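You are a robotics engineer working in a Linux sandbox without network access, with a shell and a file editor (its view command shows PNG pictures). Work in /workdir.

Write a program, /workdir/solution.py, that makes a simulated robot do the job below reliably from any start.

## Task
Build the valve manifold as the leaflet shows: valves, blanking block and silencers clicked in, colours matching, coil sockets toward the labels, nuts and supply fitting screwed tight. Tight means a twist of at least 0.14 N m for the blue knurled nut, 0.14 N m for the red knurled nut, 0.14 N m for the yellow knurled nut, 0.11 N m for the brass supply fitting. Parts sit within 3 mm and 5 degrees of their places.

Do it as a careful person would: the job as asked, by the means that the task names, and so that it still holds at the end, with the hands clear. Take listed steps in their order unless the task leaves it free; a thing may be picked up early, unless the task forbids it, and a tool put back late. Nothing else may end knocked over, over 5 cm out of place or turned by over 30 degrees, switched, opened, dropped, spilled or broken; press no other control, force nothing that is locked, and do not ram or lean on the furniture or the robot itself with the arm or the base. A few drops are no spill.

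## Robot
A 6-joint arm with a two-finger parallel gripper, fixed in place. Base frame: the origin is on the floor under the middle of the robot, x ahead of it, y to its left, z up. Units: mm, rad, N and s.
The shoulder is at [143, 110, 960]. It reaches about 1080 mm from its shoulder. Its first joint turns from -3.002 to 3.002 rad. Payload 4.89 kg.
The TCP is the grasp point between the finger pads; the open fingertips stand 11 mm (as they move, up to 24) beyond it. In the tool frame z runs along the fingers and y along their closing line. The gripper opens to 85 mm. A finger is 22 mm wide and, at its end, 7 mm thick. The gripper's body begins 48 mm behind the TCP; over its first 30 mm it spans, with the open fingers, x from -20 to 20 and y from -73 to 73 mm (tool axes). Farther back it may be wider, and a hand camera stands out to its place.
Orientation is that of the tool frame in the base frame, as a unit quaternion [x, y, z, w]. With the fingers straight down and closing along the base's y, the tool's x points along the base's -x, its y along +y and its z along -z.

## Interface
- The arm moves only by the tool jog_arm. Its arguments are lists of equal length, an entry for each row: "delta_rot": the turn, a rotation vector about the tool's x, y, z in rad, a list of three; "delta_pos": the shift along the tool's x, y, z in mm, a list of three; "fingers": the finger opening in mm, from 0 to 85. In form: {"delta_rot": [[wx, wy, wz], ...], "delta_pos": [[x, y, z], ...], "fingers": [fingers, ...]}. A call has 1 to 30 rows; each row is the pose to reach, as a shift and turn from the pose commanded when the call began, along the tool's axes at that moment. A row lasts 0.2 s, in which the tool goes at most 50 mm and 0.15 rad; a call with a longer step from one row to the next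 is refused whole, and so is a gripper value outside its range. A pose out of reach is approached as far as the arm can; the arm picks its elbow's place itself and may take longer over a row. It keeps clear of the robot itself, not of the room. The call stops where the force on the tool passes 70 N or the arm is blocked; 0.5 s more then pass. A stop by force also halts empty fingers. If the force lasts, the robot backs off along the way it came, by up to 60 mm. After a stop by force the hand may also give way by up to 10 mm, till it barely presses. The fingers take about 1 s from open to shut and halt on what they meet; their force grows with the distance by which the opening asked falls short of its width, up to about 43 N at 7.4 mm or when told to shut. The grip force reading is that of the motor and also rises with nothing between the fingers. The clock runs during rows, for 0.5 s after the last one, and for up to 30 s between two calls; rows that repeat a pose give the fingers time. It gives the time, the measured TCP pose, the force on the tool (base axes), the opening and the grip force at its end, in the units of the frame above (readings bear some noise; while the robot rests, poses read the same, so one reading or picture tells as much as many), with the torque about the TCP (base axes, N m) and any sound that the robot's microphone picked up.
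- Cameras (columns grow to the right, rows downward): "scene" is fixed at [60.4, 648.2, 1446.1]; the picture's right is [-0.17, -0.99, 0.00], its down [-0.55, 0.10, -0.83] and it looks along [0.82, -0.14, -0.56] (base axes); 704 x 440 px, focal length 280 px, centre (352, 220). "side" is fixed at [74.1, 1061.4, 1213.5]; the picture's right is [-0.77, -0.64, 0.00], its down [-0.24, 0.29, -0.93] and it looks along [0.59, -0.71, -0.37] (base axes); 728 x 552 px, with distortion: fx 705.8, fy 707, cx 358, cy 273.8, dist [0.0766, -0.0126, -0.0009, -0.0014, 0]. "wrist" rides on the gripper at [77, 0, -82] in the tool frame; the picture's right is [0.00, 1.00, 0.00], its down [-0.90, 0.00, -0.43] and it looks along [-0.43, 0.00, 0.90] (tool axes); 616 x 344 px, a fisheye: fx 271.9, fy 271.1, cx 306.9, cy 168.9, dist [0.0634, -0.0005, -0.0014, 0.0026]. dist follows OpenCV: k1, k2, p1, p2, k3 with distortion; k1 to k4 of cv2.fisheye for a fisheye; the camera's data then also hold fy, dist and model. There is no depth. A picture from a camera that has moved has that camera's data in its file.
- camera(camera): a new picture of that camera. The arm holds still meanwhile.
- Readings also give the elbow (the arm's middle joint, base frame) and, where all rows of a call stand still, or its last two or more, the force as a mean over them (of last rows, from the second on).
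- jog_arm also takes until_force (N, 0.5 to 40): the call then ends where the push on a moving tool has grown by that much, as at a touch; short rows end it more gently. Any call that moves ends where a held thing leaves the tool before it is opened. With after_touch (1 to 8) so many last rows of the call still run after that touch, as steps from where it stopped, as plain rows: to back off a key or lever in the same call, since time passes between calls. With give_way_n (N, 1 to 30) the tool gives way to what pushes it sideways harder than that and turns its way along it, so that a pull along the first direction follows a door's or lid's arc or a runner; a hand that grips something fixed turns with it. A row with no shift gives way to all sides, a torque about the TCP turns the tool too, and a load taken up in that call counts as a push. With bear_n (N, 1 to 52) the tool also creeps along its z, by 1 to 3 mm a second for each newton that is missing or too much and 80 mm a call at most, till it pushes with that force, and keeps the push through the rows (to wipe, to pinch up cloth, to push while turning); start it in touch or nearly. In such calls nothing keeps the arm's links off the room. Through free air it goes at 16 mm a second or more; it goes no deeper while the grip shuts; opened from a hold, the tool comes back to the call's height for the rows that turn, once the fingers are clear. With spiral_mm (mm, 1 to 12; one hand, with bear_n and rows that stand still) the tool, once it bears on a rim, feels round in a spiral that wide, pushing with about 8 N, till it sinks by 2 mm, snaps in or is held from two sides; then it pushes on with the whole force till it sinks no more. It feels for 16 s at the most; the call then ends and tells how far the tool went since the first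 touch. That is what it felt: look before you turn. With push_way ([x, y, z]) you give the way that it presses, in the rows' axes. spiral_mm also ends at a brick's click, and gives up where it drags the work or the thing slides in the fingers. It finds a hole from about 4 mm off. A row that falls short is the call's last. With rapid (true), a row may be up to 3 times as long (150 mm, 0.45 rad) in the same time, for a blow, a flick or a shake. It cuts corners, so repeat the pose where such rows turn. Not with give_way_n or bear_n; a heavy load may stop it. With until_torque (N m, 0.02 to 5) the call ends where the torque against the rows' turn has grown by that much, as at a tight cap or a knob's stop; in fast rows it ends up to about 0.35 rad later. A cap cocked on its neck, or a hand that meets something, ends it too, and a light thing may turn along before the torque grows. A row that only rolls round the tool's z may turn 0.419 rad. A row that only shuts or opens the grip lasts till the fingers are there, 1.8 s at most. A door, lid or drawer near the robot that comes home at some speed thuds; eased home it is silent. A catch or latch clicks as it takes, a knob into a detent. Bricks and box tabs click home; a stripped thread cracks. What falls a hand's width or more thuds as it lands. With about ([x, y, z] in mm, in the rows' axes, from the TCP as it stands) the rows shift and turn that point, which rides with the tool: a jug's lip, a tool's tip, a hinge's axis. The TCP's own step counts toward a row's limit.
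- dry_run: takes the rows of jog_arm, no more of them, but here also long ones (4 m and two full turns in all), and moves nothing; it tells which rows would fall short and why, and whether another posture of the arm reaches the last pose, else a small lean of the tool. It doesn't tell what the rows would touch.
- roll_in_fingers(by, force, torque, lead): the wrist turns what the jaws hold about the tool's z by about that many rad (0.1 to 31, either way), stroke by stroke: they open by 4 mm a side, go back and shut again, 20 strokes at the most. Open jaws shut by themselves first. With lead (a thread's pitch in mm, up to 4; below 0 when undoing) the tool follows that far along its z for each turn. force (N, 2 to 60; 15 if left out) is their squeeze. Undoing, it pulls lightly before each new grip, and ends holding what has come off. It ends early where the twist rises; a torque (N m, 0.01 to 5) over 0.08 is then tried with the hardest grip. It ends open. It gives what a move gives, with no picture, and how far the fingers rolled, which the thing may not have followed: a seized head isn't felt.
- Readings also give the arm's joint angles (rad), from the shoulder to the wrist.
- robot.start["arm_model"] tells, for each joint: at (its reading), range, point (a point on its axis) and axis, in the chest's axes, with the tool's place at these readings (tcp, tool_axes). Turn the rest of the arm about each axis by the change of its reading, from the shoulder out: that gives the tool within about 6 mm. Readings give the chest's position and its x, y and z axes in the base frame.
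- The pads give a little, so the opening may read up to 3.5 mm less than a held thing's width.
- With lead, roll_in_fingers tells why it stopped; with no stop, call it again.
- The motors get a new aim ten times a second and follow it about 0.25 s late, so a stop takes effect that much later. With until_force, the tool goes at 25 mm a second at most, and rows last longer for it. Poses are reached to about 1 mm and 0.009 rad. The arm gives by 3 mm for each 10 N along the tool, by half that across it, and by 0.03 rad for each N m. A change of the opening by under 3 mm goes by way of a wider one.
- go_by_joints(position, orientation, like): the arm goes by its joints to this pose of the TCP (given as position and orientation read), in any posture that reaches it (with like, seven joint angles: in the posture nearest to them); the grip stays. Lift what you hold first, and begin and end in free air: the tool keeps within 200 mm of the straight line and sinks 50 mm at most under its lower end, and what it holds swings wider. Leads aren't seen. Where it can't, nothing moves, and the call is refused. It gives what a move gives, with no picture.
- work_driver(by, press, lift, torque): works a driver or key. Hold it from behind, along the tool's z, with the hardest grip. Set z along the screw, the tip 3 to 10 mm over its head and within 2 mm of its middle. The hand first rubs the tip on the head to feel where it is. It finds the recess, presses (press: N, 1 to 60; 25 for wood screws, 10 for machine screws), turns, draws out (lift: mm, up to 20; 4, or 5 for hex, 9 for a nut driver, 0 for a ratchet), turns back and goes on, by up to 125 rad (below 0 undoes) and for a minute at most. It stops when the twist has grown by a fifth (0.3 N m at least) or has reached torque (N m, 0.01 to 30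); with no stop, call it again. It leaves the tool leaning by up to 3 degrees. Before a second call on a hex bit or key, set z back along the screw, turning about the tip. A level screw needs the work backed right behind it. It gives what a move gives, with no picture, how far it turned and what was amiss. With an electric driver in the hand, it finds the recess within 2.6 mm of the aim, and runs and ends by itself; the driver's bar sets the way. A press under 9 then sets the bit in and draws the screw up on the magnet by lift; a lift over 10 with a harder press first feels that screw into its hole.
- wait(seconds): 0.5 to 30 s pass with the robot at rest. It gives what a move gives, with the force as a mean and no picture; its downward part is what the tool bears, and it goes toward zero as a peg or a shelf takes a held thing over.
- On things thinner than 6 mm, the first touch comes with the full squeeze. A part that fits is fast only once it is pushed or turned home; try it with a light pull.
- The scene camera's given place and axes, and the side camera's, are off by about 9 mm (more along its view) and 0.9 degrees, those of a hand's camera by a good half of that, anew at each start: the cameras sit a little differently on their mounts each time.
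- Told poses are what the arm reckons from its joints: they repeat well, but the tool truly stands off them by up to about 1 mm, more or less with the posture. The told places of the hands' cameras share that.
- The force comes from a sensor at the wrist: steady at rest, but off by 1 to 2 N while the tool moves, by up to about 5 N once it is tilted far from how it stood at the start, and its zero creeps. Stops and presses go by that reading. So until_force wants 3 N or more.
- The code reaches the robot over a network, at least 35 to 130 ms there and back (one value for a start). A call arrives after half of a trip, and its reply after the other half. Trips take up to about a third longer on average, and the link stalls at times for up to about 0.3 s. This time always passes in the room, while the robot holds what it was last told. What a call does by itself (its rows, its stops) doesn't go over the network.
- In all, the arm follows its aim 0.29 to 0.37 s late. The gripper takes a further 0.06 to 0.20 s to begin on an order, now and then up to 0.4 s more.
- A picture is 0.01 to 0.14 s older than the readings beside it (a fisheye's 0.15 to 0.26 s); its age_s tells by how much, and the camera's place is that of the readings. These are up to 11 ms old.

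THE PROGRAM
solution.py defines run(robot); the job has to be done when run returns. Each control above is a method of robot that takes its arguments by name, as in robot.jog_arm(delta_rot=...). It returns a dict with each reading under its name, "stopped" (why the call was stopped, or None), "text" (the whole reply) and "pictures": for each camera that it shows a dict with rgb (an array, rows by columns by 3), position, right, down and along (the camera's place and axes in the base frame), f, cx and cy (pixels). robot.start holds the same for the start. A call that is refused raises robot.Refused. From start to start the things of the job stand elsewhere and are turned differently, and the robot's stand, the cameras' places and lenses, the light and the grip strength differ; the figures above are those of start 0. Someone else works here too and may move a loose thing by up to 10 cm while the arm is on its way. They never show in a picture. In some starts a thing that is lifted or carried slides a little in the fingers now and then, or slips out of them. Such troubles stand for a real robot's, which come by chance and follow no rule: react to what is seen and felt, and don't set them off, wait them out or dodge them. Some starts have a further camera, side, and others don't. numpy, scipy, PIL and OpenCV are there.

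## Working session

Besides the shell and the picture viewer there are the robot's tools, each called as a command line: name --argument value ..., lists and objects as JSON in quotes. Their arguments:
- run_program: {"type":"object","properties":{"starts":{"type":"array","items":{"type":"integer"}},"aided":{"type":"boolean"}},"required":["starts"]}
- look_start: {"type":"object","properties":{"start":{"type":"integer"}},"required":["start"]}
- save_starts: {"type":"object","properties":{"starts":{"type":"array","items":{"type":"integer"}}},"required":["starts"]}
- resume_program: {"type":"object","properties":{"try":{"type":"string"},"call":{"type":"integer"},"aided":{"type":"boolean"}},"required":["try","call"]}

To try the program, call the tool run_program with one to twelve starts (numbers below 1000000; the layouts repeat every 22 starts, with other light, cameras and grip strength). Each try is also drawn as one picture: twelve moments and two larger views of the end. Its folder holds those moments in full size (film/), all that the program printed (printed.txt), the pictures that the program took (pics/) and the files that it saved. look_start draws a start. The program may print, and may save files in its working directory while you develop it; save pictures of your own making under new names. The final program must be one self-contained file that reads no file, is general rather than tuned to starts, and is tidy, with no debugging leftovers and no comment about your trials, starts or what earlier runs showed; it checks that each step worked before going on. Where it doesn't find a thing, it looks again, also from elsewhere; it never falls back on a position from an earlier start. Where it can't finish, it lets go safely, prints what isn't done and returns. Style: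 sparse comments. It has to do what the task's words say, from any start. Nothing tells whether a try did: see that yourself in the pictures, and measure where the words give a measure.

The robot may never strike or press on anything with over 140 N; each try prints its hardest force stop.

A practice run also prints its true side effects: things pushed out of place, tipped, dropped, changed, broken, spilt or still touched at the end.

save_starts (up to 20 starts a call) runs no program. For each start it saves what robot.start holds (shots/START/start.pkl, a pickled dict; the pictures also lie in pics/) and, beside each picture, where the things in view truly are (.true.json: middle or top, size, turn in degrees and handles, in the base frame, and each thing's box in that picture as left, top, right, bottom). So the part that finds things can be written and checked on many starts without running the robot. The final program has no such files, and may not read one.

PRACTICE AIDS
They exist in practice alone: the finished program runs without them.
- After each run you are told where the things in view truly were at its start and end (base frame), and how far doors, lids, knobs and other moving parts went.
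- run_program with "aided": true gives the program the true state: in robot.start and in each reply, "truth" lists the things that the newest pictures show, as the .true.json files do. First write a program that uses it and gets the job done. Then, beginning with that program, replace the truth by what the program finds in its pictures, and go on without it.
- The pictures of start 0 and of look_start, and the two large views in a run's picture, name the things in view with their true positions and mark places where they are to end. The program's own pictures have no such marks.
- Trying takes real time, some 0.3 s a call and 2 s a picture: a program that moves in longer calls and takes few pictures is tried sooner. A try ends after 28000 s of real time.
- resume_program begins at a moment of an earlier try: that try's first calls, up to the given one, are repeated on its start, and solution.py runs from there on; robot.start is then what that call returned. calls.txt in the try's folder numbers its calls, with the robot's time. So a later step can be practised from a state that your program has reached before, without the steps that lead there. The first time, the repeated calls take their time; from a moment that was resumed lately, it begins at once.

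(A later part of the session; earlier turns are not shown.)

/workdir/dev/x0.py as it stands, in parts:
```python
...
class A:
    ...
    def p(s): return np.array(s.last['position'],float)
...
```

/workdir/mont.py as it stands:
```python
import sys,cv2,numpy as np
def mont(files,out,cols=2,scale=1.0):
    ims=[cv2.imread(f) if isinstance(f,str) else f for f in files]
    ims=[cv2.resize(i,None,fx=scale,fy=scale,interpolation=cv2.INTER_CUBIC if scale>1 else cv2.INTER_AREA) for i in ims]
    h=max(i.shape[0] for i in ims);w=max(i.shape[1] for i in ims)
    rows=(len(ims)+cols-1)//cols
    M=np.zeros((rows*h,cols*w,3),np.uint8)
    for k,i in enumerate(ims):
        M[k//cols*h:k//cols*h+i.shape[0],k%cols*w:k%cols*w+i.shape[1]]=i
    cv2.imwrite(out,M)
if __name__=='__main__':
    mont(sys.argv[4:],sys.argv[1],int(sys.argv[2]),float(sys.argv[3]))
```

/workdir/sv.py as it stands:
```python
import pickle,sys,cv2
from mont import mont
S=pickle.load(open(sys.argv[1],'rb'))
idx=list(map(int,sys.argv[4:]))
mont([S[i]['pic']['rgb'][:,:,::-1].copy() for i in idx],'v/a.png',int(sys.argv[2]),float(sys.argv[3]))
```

View /workdir/v/a.png

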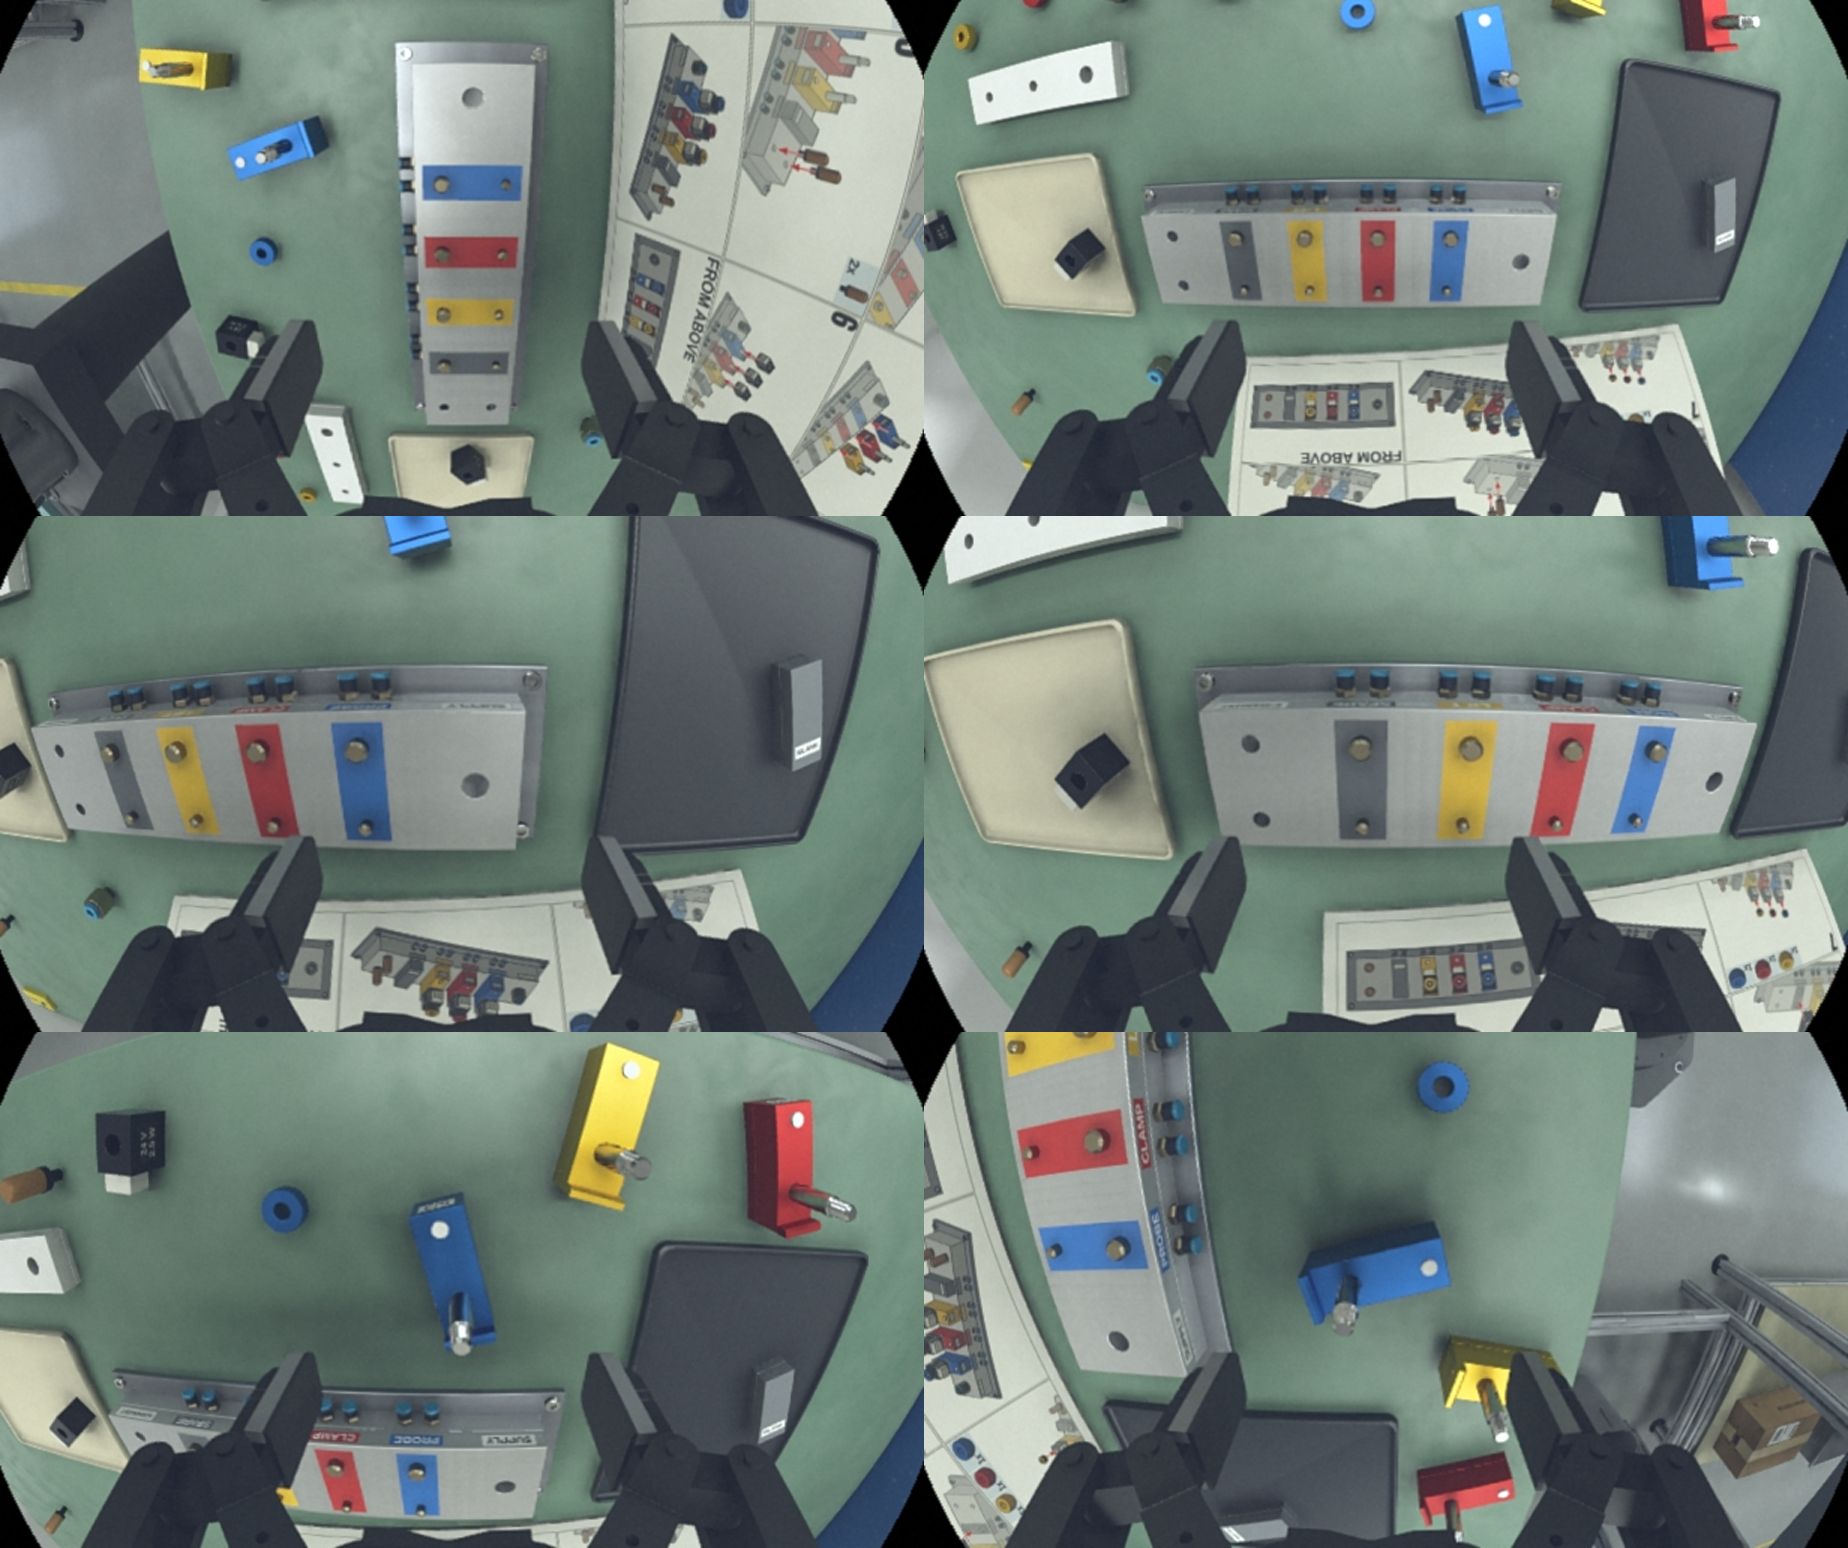

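```bash
cd /workdir; python3 sv.py runs/004_start17/shots.pkl 2 1.5 12 13 14 15 16 18; python3 - <<'E'
import pickle,cv2
from mont import mont
S=pickle.load(open('runs/004_start17/shots.pkl','rb'))
mont([S[i]['pic']['rgb'][::-1,::-1,::-1][60:,100:520].copy() for i in (19,20,21)]+[S[8]['pic']['rgb'][::-1,::-1,::-1][:100,100:400].copy()],'v/b.png',2,2.2)
E
```

```text
(no output)
```

View /workdir/v/a.png

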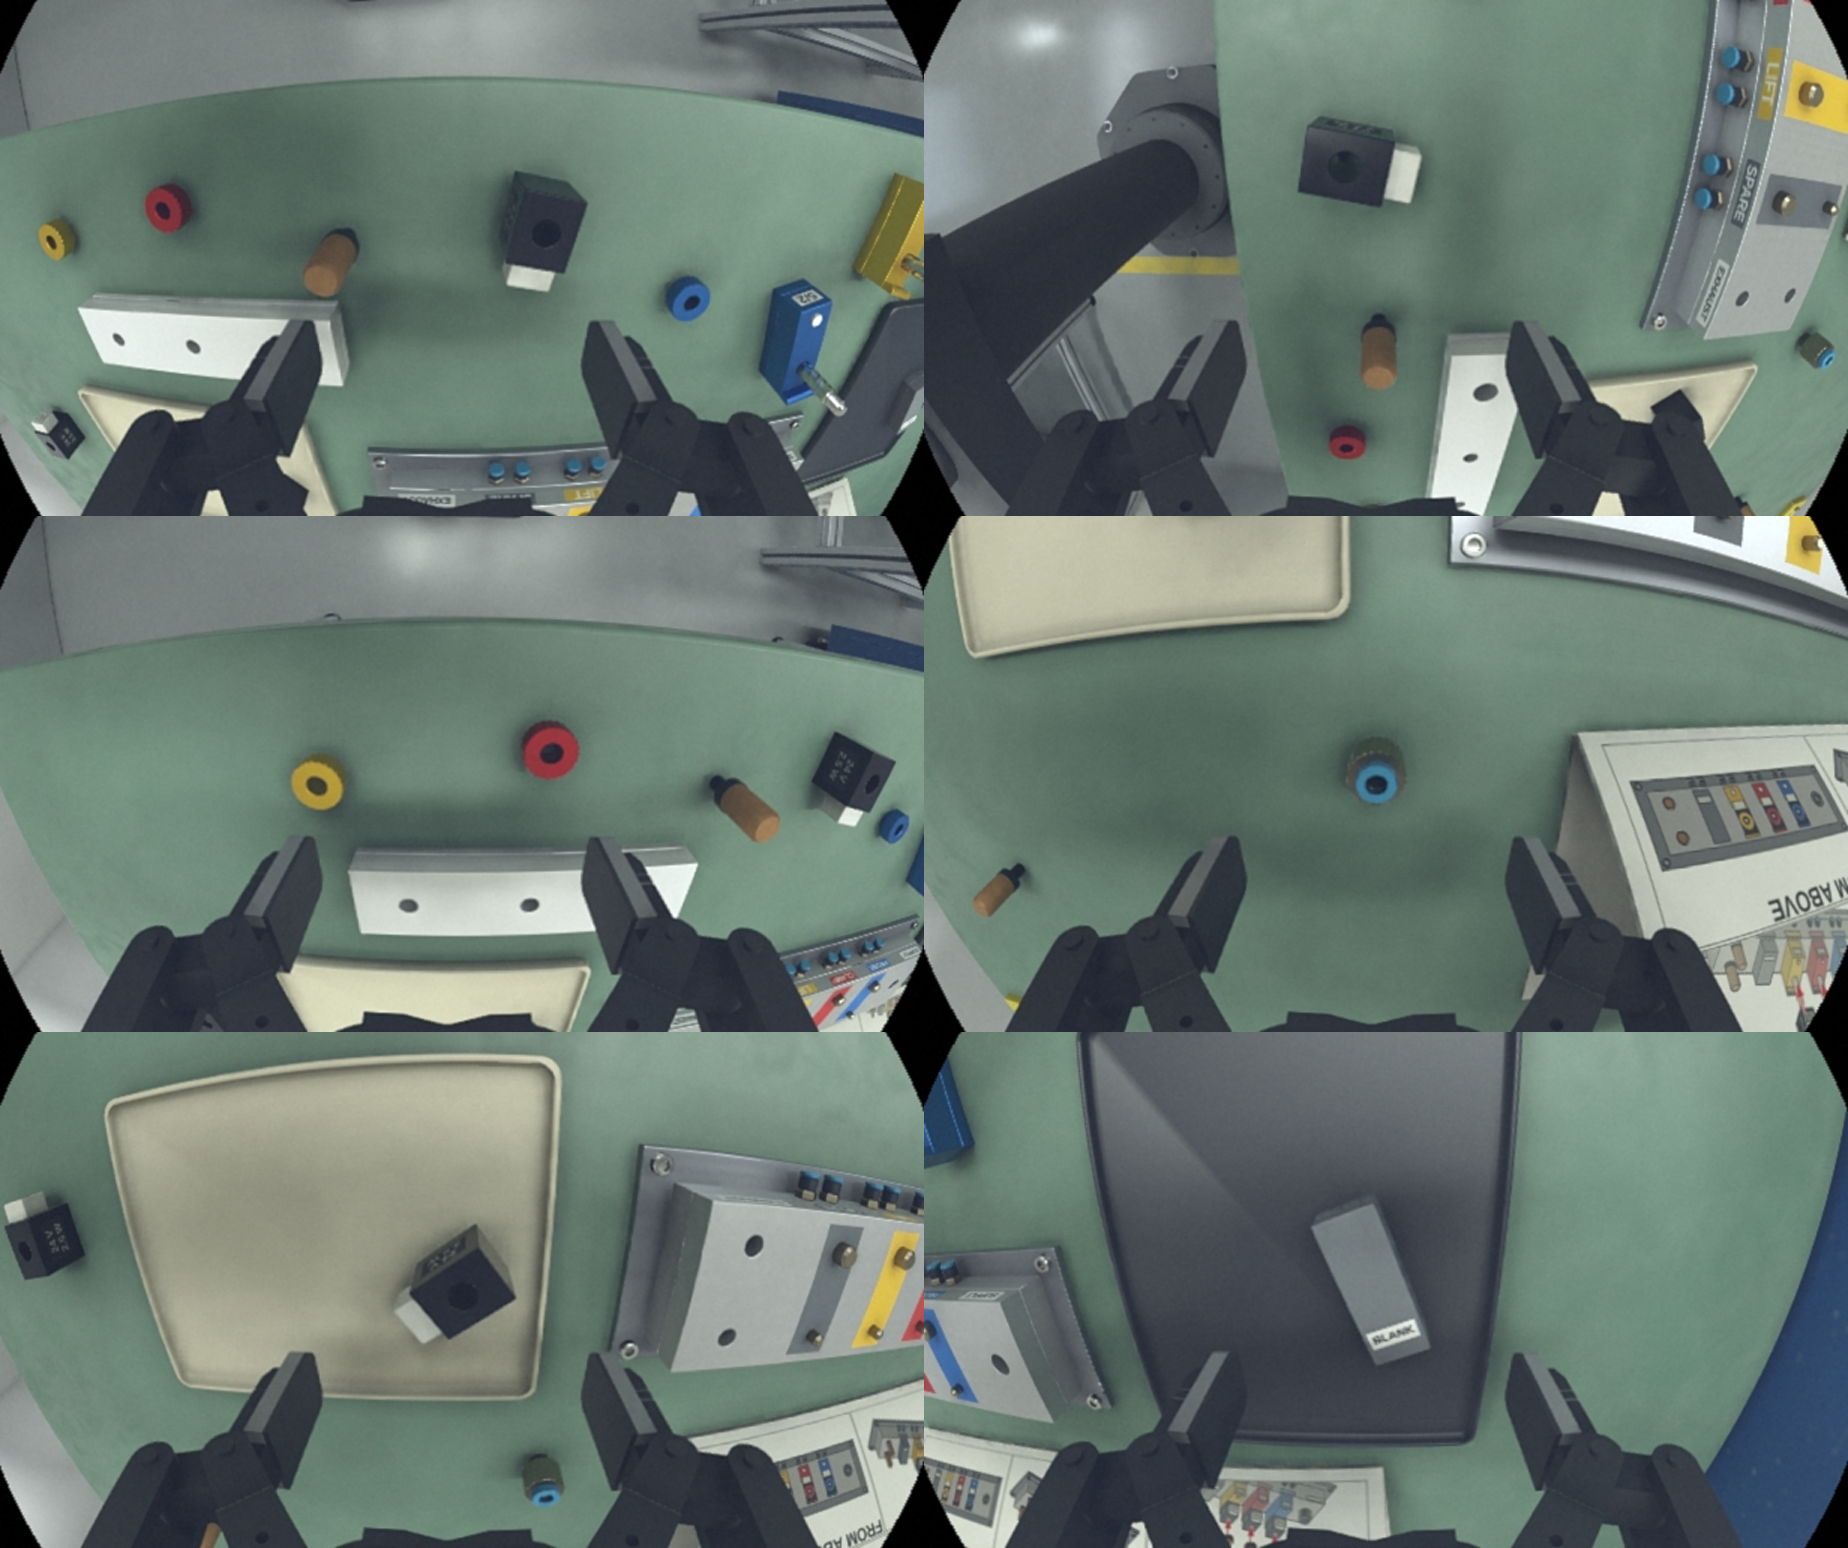

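View /workdir/v/b.png

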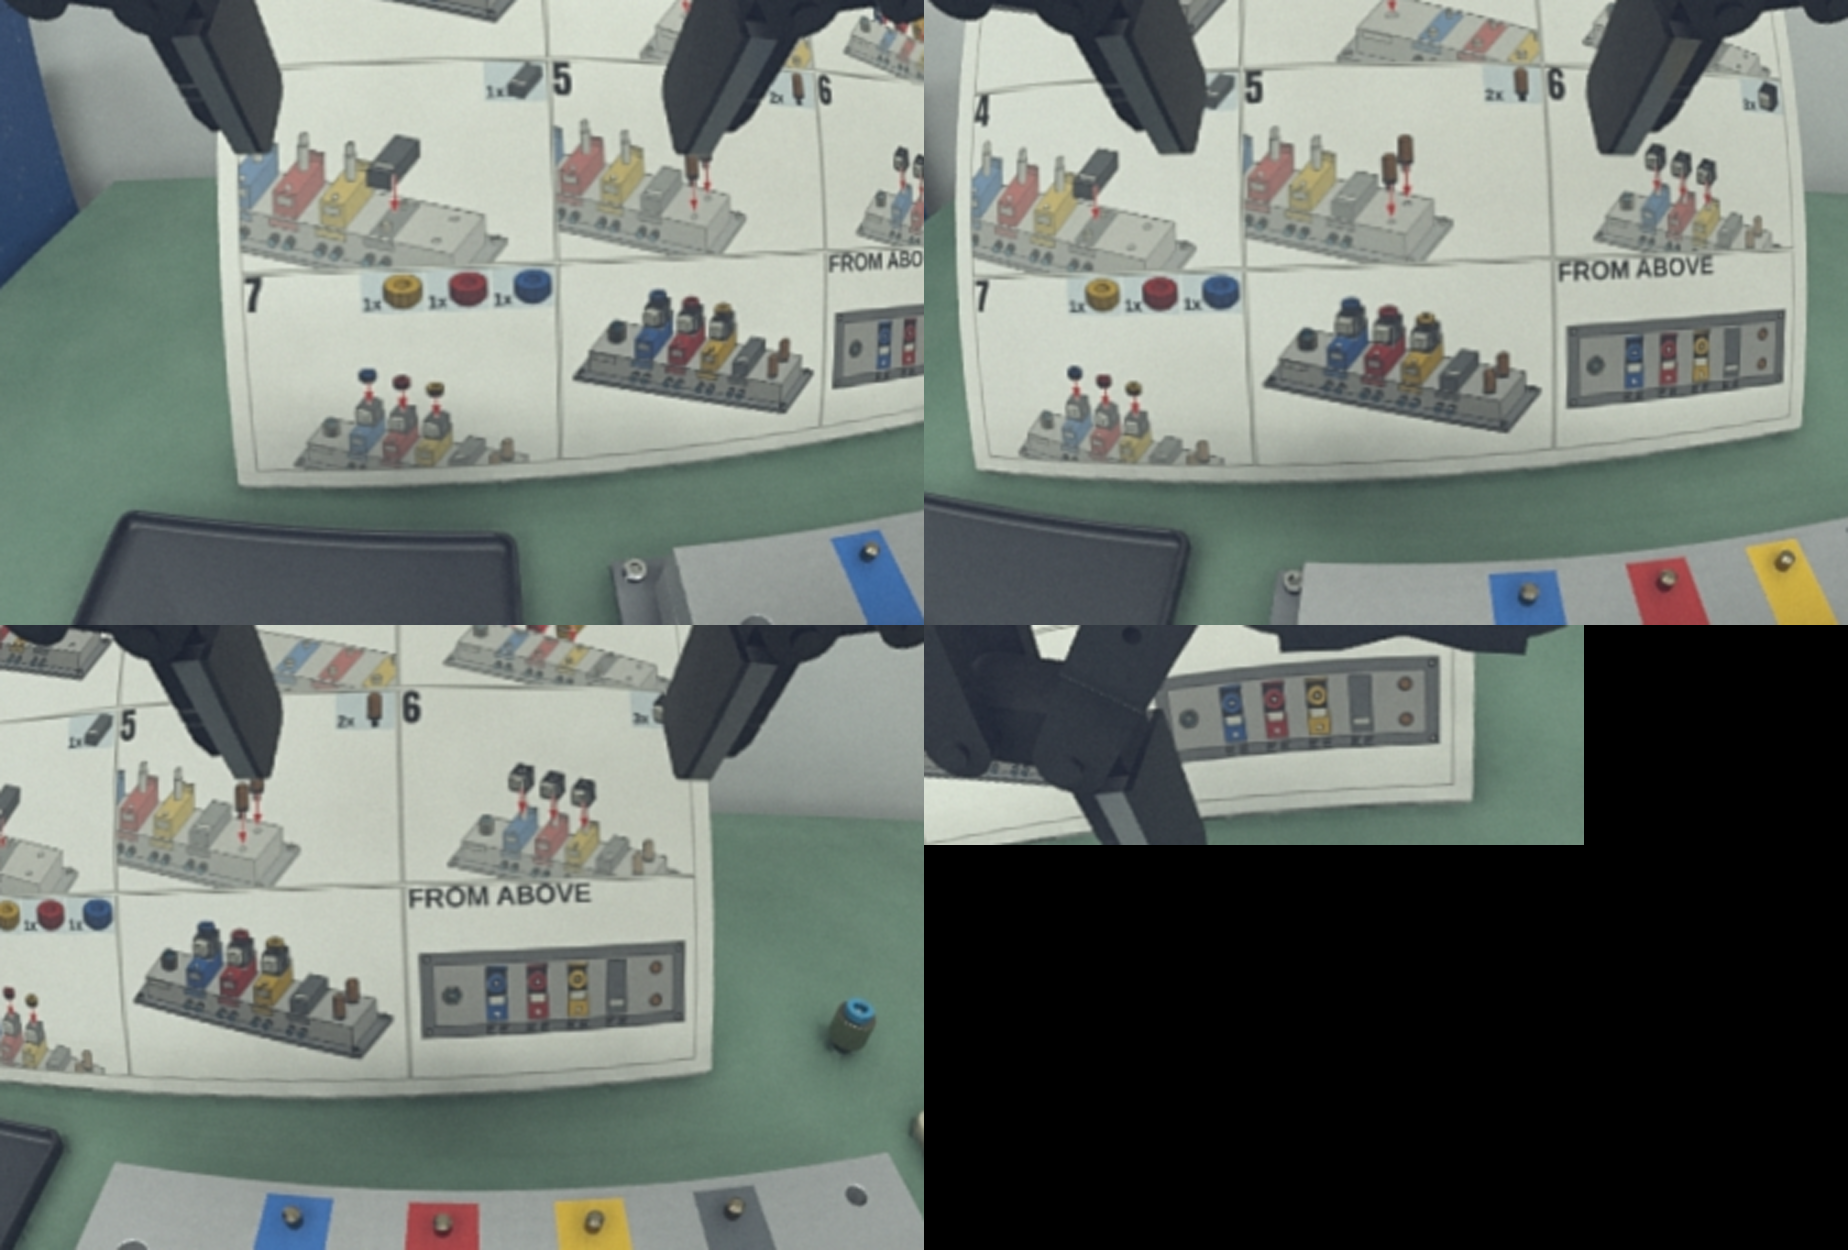

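```bash
cd /workdir; cat > dev/geo.py <<'E'
import numpy as np, cv2, pickle
from scipy.spatial.transform import Rotation as Rot
from scipy.optimize import least_squares
class Cam:
    def __init__(s,pic,corr=np.zeros(6),k=None):
        s.pic=pic
        R=np.array([pic['right'],pic['down'],pic['along']],float).T
        u,_,v=np.linalg.svd(R); s.R0=u@v; s.p0=np.array(pic['position'],float)
        s.set(corr); s.f=np.array([pic['f'],pic.get('fy',pic['f'])]); s.c=np.array([pic['cx'],pic['cy']]); s.d=np.array(pic['dist'])
        if k is not None: s.f=s.f*(1+k[0]); s.c=s.c+k[1:3]
    def set(s,corr):
        s.p=s.p0+s.R0@corr[:3]; s.R=s.R0@Rot.from_rotvec(corr[3:6]).as_matrix()
    def proj(s,P):
        q=(np.asarray(P,float)-s.p)@s.R
        r=np.hypot(q[...,0],q[...,1])+1e-9; t=np.arctan2(r,q[...,2]); t2=t*t
        td=t*(1+t2*(s.d[0]+t2*(s.d[1]+t2*(s.d[2]+t2*s.d[3]))))
        return q[...,:2]*(td/r)[...,None]*s.f+s.c
    def ray(s,uv):
        m=(np.asarray(uv,float)-s.c)/s.f; td=np.hypot(m[...,0],m[...,1])+1e-12; t=td.copy()
        for _ in range(8):
            t2=t*t; t=td/(1+t2*(s.d[0]+t2*(s.d[1]+t2*(s.d[2]+t2*s.d[3]))))
        q=np.concatenate([m*(np.sin(t)/td)[...,None],np.cos(t)[...,None]],-1)
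        return q@s.R.T
    def onz(s,uv,z):
        r=s.ray(uv); return s.p+r*((z-s.p[2])/r[...,2])[...,None]
    def ortho(s,o,ex,ey,w,h,res):
        a,b=np.meshgrid((np.arange(int(w/res))+.5)*res-w/2,(np.arange(int(h/res))+.5)*res-h/2)
        uv=s.proj(np.array(o)+a[...,None]*np.array(ex)+b[...,None]*np.array(ey)).astype(np.float32)
        return cv2.remap(s.pic['rgb'],uv[...,0],uv[...,1],cv2.INTER_CUBIC)
E
cat > dev/ba.py <<'E'
import sys; sys.path.insert(0,'dev')
from geo import *
S=pickle.load(open(sys.argv[1],'rb'))
sift=cv2.SIFT_create(contrastThreshold=0.02)
F=[]
for s in S:
    g=cv2.cvtColor(s['pic']['rgb'],cv2.COLOR_RGB2GRAY)
    g=cv2.resize(g,None,fx=2,fy=2,interpolation=cv2.INTER_CUBIC)
    k,d=sift.detectAndCompute(g,None)
    F.append(((np.array([a.pt for a in k])-0.25+.5)/2-.5,d))
C=[Cam(s['pic']) for s in S]
M=[]
bf=cv2.BFMatcher()
for i in range(len(S)):
  for j in range(i):
    m=[a for a,b in bf.knnMatch(F[i][1],F[j][1],k=2) if a.distance<0.65*b.distance]
    if len(m)<5: continue
    a=F[i][0][[x.queryIdx for x in m]]; b=F[j][0][[x.trainIdx for x in m]]
    ok=np.linalg.norm(a-b,axis=1)>3
    M.append((i,j,a[ok],b[ok]))
def res(x,M,kk=False):
    C=[Cam(s['pic'],x[:6],x[6:9] if kk else None) for s in S]; out=[]
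    for i,j,a,b in M:
        ra=C[i].ray(a); rb=C[j].ray(b); t=C[j].p-C[i].p
        n1=np.cross(t,ra); n2=np.cross(t,rb)
        e=(n1*rb).sum(1)
        out.append(e/np.sqrt((n1**2).sum(1)+(n2**2).sum(1))*272)
    return out
M=[(i,j,a[abs(r)<10],b[abs(r)<10]) for (i,j,a,b),r in zip(M,res(np.zeros(6),M))]
for kk in (False,True):
    x=np.zeros(9 if kk else 6)
    for sc in (2,0.7,0.3):
        r=least_squares(lambda x:np.concatenate(res(x,M,kk)),x,loss='cauchy',f_scale=sc,x_scale=[1,1,1,.005,.005,.005,.005,1,1][:len(x)]); x=r.x
    print(x.round(4),len(r.fun),np.median(abs(r.fun)))
print([ (i,j,len(a),round(float(np.median(e)),2)) for (i,j,a,b),e in zip(M,res(x,M,True)) if len(a)>40])
for s,c in list(zip(S,C))[:8]:
    print((s['R'].T@(c.p0-s['p'])).round(2), Rot.from_matrix(s['R'].T@c.R0).as_rotvec().round(4))
E
python3 dev/ba.py runs/004_start17/shots.pkl
```

```text
[ 3.1894e+00  8.0810e-01 -8.6659e+00  3.0000e-04  4.1000e-03  3.9000e-03] 11061 0.2842873566480577
[ 3.2251e+00  5.8900e-01 -9.5723e+00 -2.0000e-04  4.5000e-03  4.0000e-03
  3.0000e-03  1.3400e-01 -7.4100e-02] 11061 0.2802238969114415
[(1, 0, 55, 0.09), (2, 0, 116, 0.17), (2, 1, 220, -0.18), (3, 0, 181, -0.11), (3, 1, 76, -0.21), (3, 2, 134, -0.11), (4, 0, 86, -0.11), (4, 2, 98, 0.23), (4, 3, 109, 0.21), (5, 0, 70, -0.07), (5, 1, 128, -0.26), (5, 2, 76, -0.1), (5, 3, 104, 0.06), (5, 4, 111, 0.05), (6, 0, 47, 0.01), (6, 1, 55, -0.15), (6, 2, 58, -0.11), (6, 3, 67, -0.27), (6, 4, 42, -0.02), (7, 0, 53, -0.07), (7, 2, 84, 0.29), (7, 3, 118, 0.08), (7, 4, 50, -0.15), (7, 6, 89, 0.2), (8, 2, 61, 0.47), (8, 3, 79, 0.56), (8, 4, 64, 0.12), (8, 5, 50, 0.01), (8, 7, 132, 0.04), (10, 1, 60, -0.2), (10, 2, 91, 0.04), (10, 4, 66, -0.14), (10, 5, 69, 0.02), (10, 6, 90, 0.0), (10, 7, 63, -0.22), (11, 0, 64, 0.04), (11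, 1, 79, 0.35), (11, 2, 88, 0.16), (11, 3, 100, -0.21), (11, 4, 58, -0.05), (11, 5, 97, -0.13), (11, 6, 66, 0.16), (11, 7, 92, 0.1), (11, 8, 47, 0.26), (11, 10, 91, -0.16), (17, 2, 57, 0.49), (18, 17, 49, 0.09), (19, 0, 86, -0.02), (19, 1, 142, -0.03), (19, 2, 275, -0.27), (19, 3, 101, -0.45), (19, 4, 56, -0.09), (19, 6, 73, -0.26), (19, 7, 78, -0.24), (19, 10, 88, -0.17), (19, 11, 89, 0.43), (19, 16, 47, -0.19), (19, 17, 130, 1.09), (19, 18, 50, 1.19), (20, 0, 122, 0.42), (20, 1, 206, 0.02), (20, 2, 327, 0.13), (20, 3, 188, 0.03), (20, 4, 106, 0.35), (20, 5, 122, 0.28), (20, 6, 78, -0.11), (20, 7, 132, 0.53), (20, 8, 72, 0.34), (20, 10, 93, 0.17), (20, 11, 133, -0.12), (20, 16, 45, 0.22), (20, 17, 88, 0.73), (20, 18, 63, 0.46), (20, 19, 352, -0.42), (21, 0, 137, -0.01), (21, 1, 189, 0.11), (21, 2, 270, 0.33), (21, 3, 198, 0.25), (21, 4, 145, 0.08), (21, 5, 185, 0.13), (21, 6, 89, -0.03), (21, 7, 147, -0.08), (21, 8, 133, 0.03), (21, 10, 87, -0.31), (21, 11, 132, -0.15), (21, 19, 215, -0.05), (21, 20, 391, 0.37)]
[ 77.7    0.84 -82.2 ] [-0.3493 -0.3487  1.5419]
[ 77.65  -0.52 -82.07] [-0.348  -0.3485  1.5421]
[ 7.780e+01  5.000e-02 -8.216e+01] [-0.3498 -0.3498  1.5426]
[ 77.54   0.72 -81.96] [-0.3486 -0.3483  1.5413]
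[ 76.98   1.22 -82.44] [-0.3476 -0.3494  1.5424]
[ 76.18   0.92 -82.11] [-0.3477 -0.3488  1.5423]
[ 77.53   0.75 -82.2 ] [-0.3495 -0.3492  1.5411]
[ 77.61   0.69 -81.96] [-0.3486 -0.3521  1.5415]
```

```bash
cd /workdir; cat > dev/t1.py <<'E'
import sys; sys.path.insert(0,'dev')
from geo import *
S=pickle.load(open('runs/004_start17/shots.pkl','rb'))
Rtc=np.array([[0,1,0],[-0.9026,0,-0.4305],[-0.4305,0,0.9026]]).T
for s in S:
    c=Cam(s['pic']); Rt=c.R0@Rtc.T
    print(s['p'],(c.p0-Rt@[77,0,-82]-s['p']).round(2),Rot.from_matrix(Rt@s['R'].T).as_rotvec().round(4),s['pic']['age_s'])
corr=np.array([3.19,.8,-8.67,.0003,.0041,.0039])
ims=[]
for z in (780,):
  for i in (1,3,5,7):
    ims.append(Cam(S[i]['pic'],corr).ortho([635,260,z],[0,-1,0],[-1,0,0],360,130,0.4)[:,:,::-1])
cv2.imwrite('v/a.png',np.vstack(ims))
E
python3 dev/t1.py
```

```text
[540.4 250.2 960.2] [-0.7   0.91  0.2 ] [0.0003 0.     0.0006] 0.199
[634.5 294.8 932.6] [-0.51  0.73  0.  ] [0.0009 0.0004 0.0004] 0.224
[610.9 285.  932.6] [-0.47  0.54  0.24] [-0.0007 -0.0008 -0.0002] 0.223
[600.6 260.1 933.3] [-0.59  0.81 -0.1 ] [-0.0001  0.0007  0.0013] 0.223
[610.1 235.  932.7] [-0.83  0.76  0.39] [-0.0012 -0.0003 -0.0001] 0.22
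[635.7 225.4 932.7] [-0.87  0.74  0.03] [-0.001  -0.0008  0.0001] 0.196
[638.6 349.6 850.9] [-0.49  0.85  0.23] [-0.0001 -0.0005  0.0013] 0.217
[639.2 260.4 851. ] [-0.46  0.52  0.1 ] [-0.0023 -0.0018  0.0002] 0.196
[639.  169.7 851.7] [-0.3   0.64  0.61] [-0.0027  0.0004 -0.0008] 0.215
[515.6 328.9 841.2] [-0.7   0.97  0.11] [0.0011 0.0005 0.0014] 0.219
[510.6 333.1 841.5] [-0.7   0.99  0.28] [-0.0019  0.0012  0.0009] 0.221
[511.1 325.  841.4] [-0.61  0.68  0.12] [-0.0002 -0.0016 -0.0004] 0.215
[462.5 129.9 814. ] [-0.79  0.53  0.02] [-0.0017  0.0011  0.0009] 0.197
[450.2 117.4 813.9] [-0.58  0.56  0.32] [ 0.0002 -0.0006  0.    ] 0.212
[452.4 -39.9 802.5] [-0.83  0.79  0.07] [-0.0016 -0.0009  0.0005] 0.223
[783.6  49.3 806.7] [-0.73  0.61  0.38] [-0.0019 -0.0017 -0.0002] 0.199
[662.    1.3 809.3] [-0.69  0.59  0.11] [-0.0001  0.0019  0.0015] 0.198
[577.6 549.  899.6] [-0.78  0.74  0.12] [ 0.0008 -0.0002  0.0013] 0.215
[622.5 549.8 808.7] [-0.76  0.82 -0.06] [-0.0007 -0.0004 -0.0008] 0.224
[690.7 450.5 929. ] [-0.07  0.59  0.32] [-0.0016 -0.0026  0.0002] 0.205
[689.5 350.  930.4] [-0.21  0.49  0.49] [-0.001  -0.0006 -0.0007] 0.204
[689.9 250.  930.6] [-0.37  0.5   0.02] [-0.0014 -0.      0.0003] 0.216
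```

View /workdir/v/a.png

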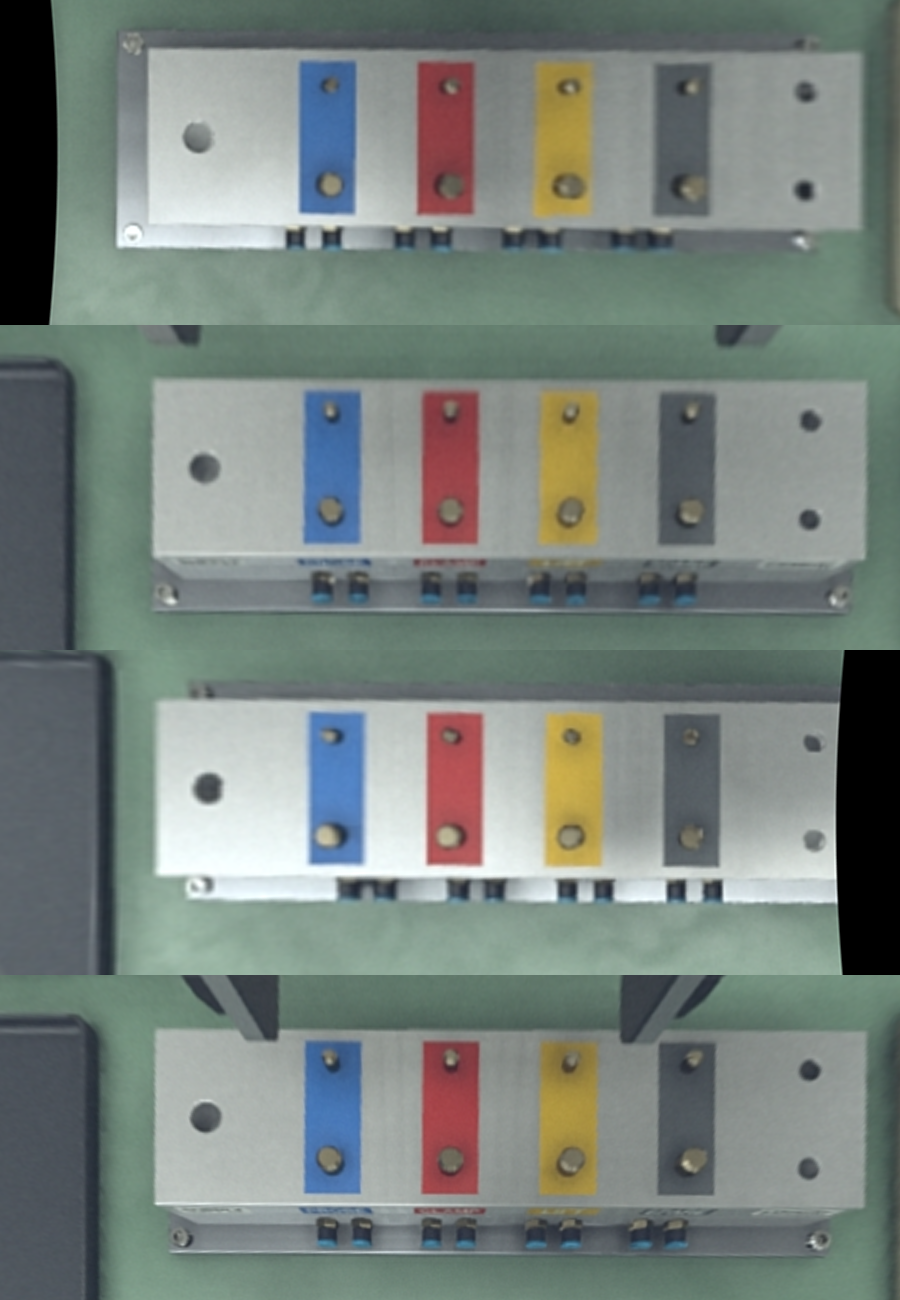

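```bash
cd /workdir; cat > dev/meas.py <<'E'
import sys; sys.path.insert(0,'dev')
from geo import *
from scipy.ndimage import map_coordinates
def line(a,b,n):
    a,b=np.array(a,float),np.array(b,float); t=(np.arange(n)+.5)/n
    return a+t[:,None]*(b-a), np.tile((b-a)/np.linalg.norm(b-a),(n,1))
def rect(cx,cy,w,l,z,n=10):
    c=[(cx-w/2,cy-l/2,z),(cx+w/2,cy-l/2,z),(cx+w/2,cy+l/2,z),(cx-w/2,cy+l/2,z)]
    return [line(c[i],c[(i+1)%4],n) for i in range(4)]
def circ(cx,cy,r,z,n=20):
    a=np.arange(n)*2*np.pi/n
    return [(np.c_[cx+r*np.cos(a),cy+r*np.sin(a),0*a+z],np.c_[-np.sin(a),np.cos(a),0*a])]
def box(cx,cy,w,l,z0,z1,n=10):
    return rect(cx,cy,w,l,z0,n)+rect(cx,cy,w,l,z1,n)+[line((cx+a*w/2,cy+b*l/2,z0),(cx+a*w/2,cy+b*l/2,z1),n//2+1) for a in(-1,1) for b in(-1,1)]
def build(prims,eye):
    E=[]
    for p in prims:
        if p[0]=='rect': E+=rect(*p[1:])
        elif p[0]=='circ': E+=circ(*p[1:])
        elif p[0]=='box': E+=box(*p[1:])
        elif p[0]=='cyl':
            _,cx,cy,r,z0,z1=p; E+=circ(cx,cy,r,z0)+circ(cx,cy,r,z1)
            d=eye[:2]-[cx,cy]; a0=np.arctan2(d[1],d[0]); da=np.arccos(min(1,r/np.linalg.norm(d)))
            for a in (a0-da,a0+da):
                x,y=cx+r*np.cos(a),cy+r*np.sin(a); E.append(line((x,y,z0),(x,y,z1),6))
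    return np.vstack([e[0] for e in E]),np.vstack([e[1] for e in E])
def hidden(prims,P,eye):
    D=eye-P; D/=np.linalg.norm(D,axis=1)[:,None]; H=np.zeros(len(P),bool); e=0.15
    for p in prims:
        if p[0]=='box':
            lo=np.array([p[1]-p[3]/2,p[2]-p[4]/2,p[5]])+e; hi=np.array([p[1]+p[3]/2,p[2]+p[4]/2,p[6]])-e
            a=(lo-P)/D;b=(hi-P)/D; t0=np.minimum(a,b).max(1);t1=np.maximum(a,b).min(1); H|=(t1>np.maximum(t0,0))
        elif p[0]=='cyl':
            o=P[:,:2]-p[1:3]; A=(D[:,:2]**2).sum(1); B=(o*D[:,:2]).sum(1); C=(o**2).sum(1)-(p[3]-e)**2
            q=B*B-A*C; sq=np.sqrt(np.maximum(q,0)); a=(p[4]+e-P[:,2])/D[:,2]; b=(p[5]-e-P[:,2])/D[:,2]
            t0=np.maximum((-B-sq)/A,np.minimum(a,b)); t1=np.minimum((-B+sq)/A,np.maximum(a,b)); H|=(q>0)&(t1>np.maximum(t0,0))
    return H
def fmask(uv):
    u,v=uv[:,0],uv[:,1]
    return (u<8)|(u>608)|(v<6)|(v>325)|((v>208)&(abs(u-301)>78)&(abs(u-301)<130+(v-208)*1.2))|(np.hypot(u-307,v-169)>305)
def fit(views,model,x0,free,corr,rng=(6,4,3,2,2,1.5),fitcorr=False,draw=None,z=3):
    x=dict(x0); x.update({'c%d'%i:corr[i] for i in range(6)})
    free=list(free)+(['c%d'%i for i in range(6) if i in fitcorr] if fitcorr else [])
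    def geom(x,s):
        c=Cam(s['pic'],np.array([x['c%d'%i] for i in range(6)]))
        R=Rot.from_euler('xyz',[x.get('rx',0),x.get('ry',0),x['yaw']],degrees=True).as_matrix(); t=np.array([x['x'],x['y'],x['z']])
        eye=(c.p-t)@R; pr=model(x); P,T=build(pr,eye)
        return c,pr,P,eye,c.proj(P@R.T+t),c.proj((P+.2*T)@R.T+t)
    for r in rng:
        obs=[]
        for s in views:
            c,pr,P,eye,uv,uv2=geom(x,s); t=uv2-uv; t/=np.linalg.norm(t,axis=1)[:,None]; n=np.c_[-t[:,1],t[:,0]]
            ok=~hidden(pr,P,eye)&~fmask(uv)
            o=np.arange(-r-1,r+1.01,.25); Q=uv[:,None]+o[None,:,None]*n[:,None]
            im=cv2.GaussianBlur(s['pic']['rgb'].astype(np.float32),(0,0),.6)
            pf=np.stack([map_coordinates(im[...,k],[Q[...,1],Q[...,0]],order=3,mode='nearest') for k in range(3)],-1)
            g=np.linalg.norm(pf[:,4:]-pf[:,:-4],axis=-1); oo=o[2:-2]
            pk=(g[:,1:-1]>=g[:,:-2])&(g[:,1:-1]>g[:,2:]); sc=np.where(pk,g[:,1:-1]*np.exp(-.5*(oo[1:-1]/r)**2),0); k=sc.argmax(1)+1; i=np.arange(len(k))
            d=oo[k]+.125*(g[i,k-1]-g[i,k+1])/(g[i,k-1]-2*g[i,k]+g[i,k+1]-1e-9)
            ok&=sc.max(1)>6
            obs.append((ok,n,uv+d[:,None]*n))
        def res(v):
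            y=dict(x); y.update(zip(free,v))
            return np.concatenate([((geom(y,s)[4]-q)*n).sum(1)[ok] for s,(ok,n,q) in zip(views,obs)])
        sol=least_squares(res,[x[k] for k in free],loss='cauchy',f_scale=r/4,x_scale=[.005 if k in('c3','c4','c5') else 1 for k in free],max_nfev=8,diff_step=None); x.update(zip(free,sol.x))
    print({k:round(float(x[k]),4 if k[0]=='c' else 2) for k in free},'n',len(sol.fun),'mad',np.median(abs(sol.fun)).round(2))
    if draw is not None:
        for s in views:
            c,pr,P,eye,uv,_=geom(x,s); uv=uv[~hidden(pr,P,eye)]
            m=(uv.max(0)+uv.min(0))/2; h=draw[0]; im=cv2.getRectSubPix(s['pic']['rgb'],(2*h,2*h),tuple(map(float,np.round(m)-.5)))
            im=cv2.resize((255*(im/255.)**.7).astype(np.uint8)[:,:,::-1],None,fx=z,fy=z,interpolation=cv2.INTER_CUBIC)
            for q in (uv-np.round(m)+h+.5)*z-.5: cv2.circle(im,(int(round(q[0])),int(round(q[1]))),1,(255,0,255),-1)
            draw.append(im)
    return x
if __name__=='__main__':
    S=pickle.load(open('runs/004_start17/shots.pkl','rb'))
    corr=np.array([3.19,.8,-8.67,.0003,.0041,.0039])
    def man(x):
        pr=[('box',0,0,x['L'],x['W'],x['zp'],x['H'],24),('box',0,0,x['PL'],x['PW'],0,x['zp'],24)]
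        for i in range(4): pr.append(('rect',x['s0']+i*x['pitch'],0,x['sw'],x['sl'],x['H']))
        pr+=[('circ',x['hx'],0,x['hr'],x['H']),('circ',x['ex'],x['ey'],x['er'],x['H']),('circ',x['ex'],-x['ey'],x['er'],x['H'])]
        return pr
    x=dict(x=637.5,y=236,z=740,yaw=-90.2,L=284,W=70,zp=6,H=40,PL=316,PW=100,s0=-70.5,pitch=47.3,sw=22,sl=60,hx=-121.5,hr=6,ex=120,ey=19.5,er=4.3)
    V=[S[i] for i in (0,1,2,3,4,5,6,7,8,9,10,13,16,18,19,20,21)]
    x=fit(V,man,x,'x y yaw L W H PL PW s0 pitch sw sl hx hr ex ey er'.split(),corr,rng=(8,5,3))
    corr=np.array([x['c%d'%i] for i in range(6)])
    x=fit(V,man,x,'x y yaw L W H zp PL PW s0 pitch sw sl hx hr ex ey er'.split(),corr,rng=(3,2,1.5),fitcorr=range(6))
    pickle.dump(x,open('dev/man17.pkl','wb'))
E
time python3 dev/meas.py
```

```text
{'x': 641.92, 'y': 236.0, 'yaw': -90.27, 'L': 290.04, 'W': 66.98, 'H': 36.35, 'PL': 319.13, 'PW': 92.69, 's0': -71.93, 'pitch': 48.13, 'sw': 22.9, 'sl': 67.32, 'hx': -124.07, 'hr': 5.55, 'ex': 125.56, 'ey': 19.76, 'er': 0.08} n 5036 mad 0.43
{'x': 641.97, 'y': 235.81, 'yaw': -90.11, 'L': 290.13, 'W': 67.06, 'H': 36.09, 'zp': 4.93, 'PL': 319.1, 'PW': 93.78, 's0': -72.03, 'pitch': 48.13, 'sw': 22.95, 'sl': 67.38, 'hx': -124.1, 'hr': 4.66, 'ex': 125.82, 'ey': 19.83, 'er': 0.0, 'c0': 2.7412, 'c1': 0.2037, 'c2': -8.4401, 'c3': -0.0016, 'c4': 0.0053, 'c5': 0.001} n 4750 mad 0.31
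real	0m14.166s
user	0m18.373s
sys	0m0.112s
```

```bash
cd /workdir; cat > dev/t2.py <<'E'
import sys; sys.path.insert(0,'dev'); sys.path.insert(0,'.')
from meas import *
from mont import mont
S=pickle.load(open('runs/004_start17/shots.pkl','rb'))
corr=np.array([2.8,.3,-8.5,-.001,.005,.002])
def man(x):
    pr=[('box',0,0,x['L'],x['W'],x['zp'],x['H'],24),('box',0,0,x['PL'],x['PW'],0,x['zp'],24)]
    for i in range(4):
        pr.append(('rect',x['s0']+i*x['pitch'],0,x['sw'],x['sl'],x['H']))
    pr+=[('circ',x['hx'],0,x['hr'],x['H']),('circ',x['ex'],x['ey'],x['er'],x['H']),('circ',x['ex'],-x['ey'],x['er'],x['H'])]
    return pr
x=dict(x=640,y=235,z=740,yaw=-90.1,L=290,W=72,zp=6,H=36,PL=320,PW=100,s0=-72,pitch=48,sw=23,sl=62,hx=-123,hr=6,ex=123,ey=20,er=4.3)
V=[S[i] for i in (0,1,2,3,4,5,6,7,8,9,10,13,16,18,19,20,21)]
D=[200]
x=fit(V,man,x,'x y yaw L W H zp PL PW s0 pitch sw sl hx hr ex ey er'.split(),corr,rng=(4,3,2,1.5),fitcorr=range(6),draw=D,z=2)
pickle.dump(x,open('dev/man17.pkl','wb'))
corr=np.array([x['c%d'%i] for i in range(6)])
def pins(x):
    pr=[]
    for i in range(4):
        pr.append(('cyl',-72+i*48,x['y1'],x['r1'],36,36+x['h1']))
        pr.append(('cyl',-72+i*48,x['y2'],x['r2'],36,36+x['h2']))
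    return pr
x.update(y1=-20,y2=20,r1=5,r2=3,h1=7,h2=7)
fit(V,pins,x,'y1 y2 r1 r2 h1 h2'.split(),corr,rng=(3,2,1.5))
mont([D[8][250:550],D[14][250:550]],'v/a.png',2,1)
E
time python3 dev/t2.py
```

```text
{'x': 642.0, 'y': 235.79, 'yaw': -90.1, 'L': 290.38, 'W': 76.78, 'H': 36.06, 'zp': 4.54, 'PL': 318.93, 'PW': 93.84, 's0': -72.06, 'pitch': 48.14, 'sw': 22.95, 'sl': 67.39, 'hx': -124.2, 'hr': 4.73, 'ex': 122.29, 'ey': 20.03, 'er': 2.26, 'c0': 2.7875, 'c1': 0.1741, 'c2': -8.4735, 'c3': -0.0016, 'c4': 0.0052, 'c5': 0.0011} n 4453 mad 0.3
{'y1': -16.7, 'y2': 22.61, 'r1': 4.81, 'r2': 1.81, 'h1': 5.67, 'h2': 5.07} n 4223 mad 0.42
real	0m14.101s
user	0m18.824s
sys	0m0.180s
```

View /workdir/v/a.png

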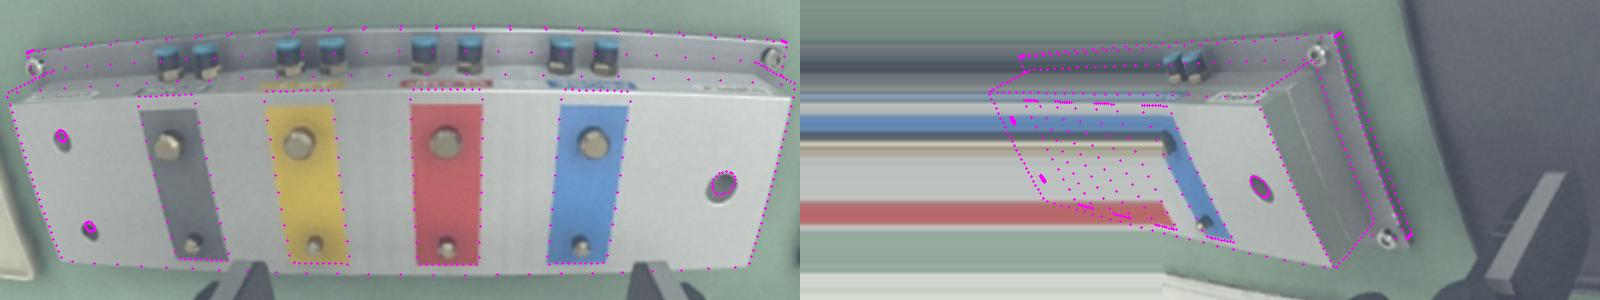

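```bash
cd /workdir; sed -i 's/x=640,y=235/x=644.8,y=235.8/; s/PW=100/PW=96/; s/hx=-123/hx=-124/; s/ex=123/ex=123/' dev/t2.py; python3 dev/t2.py
```

```text
{'x': 644.5, 'y': 235.82, 'yaw': -90.12, 'L': 290.2, 'W': 71.93, 'H': 36.11, 'zp': 5.4, 'PL': 319.19, 'PW': 98.88, 's0': -72.03, 'pitch': 48.14, 'sw': 22.96, 'sl': 62.1, 'hx': -124.07, 'hr': 6.14, 'ex': 122.29, 'ey': 19.99, 'er': 4.1, 'c0': 2.764, 'c1': 0.3592, 'c2': -8.4988, 'c3': -0.001, 'c4': 0.0053, 'c5': 0.0011} n 5138 mad 0.28
{'y1': -19.14, 'y2': 21.19, 'r1': 4.84, 'r2': 2.77, 'h1': 5.71, 'h2': 5.48} n 4252 mad 0.38
```

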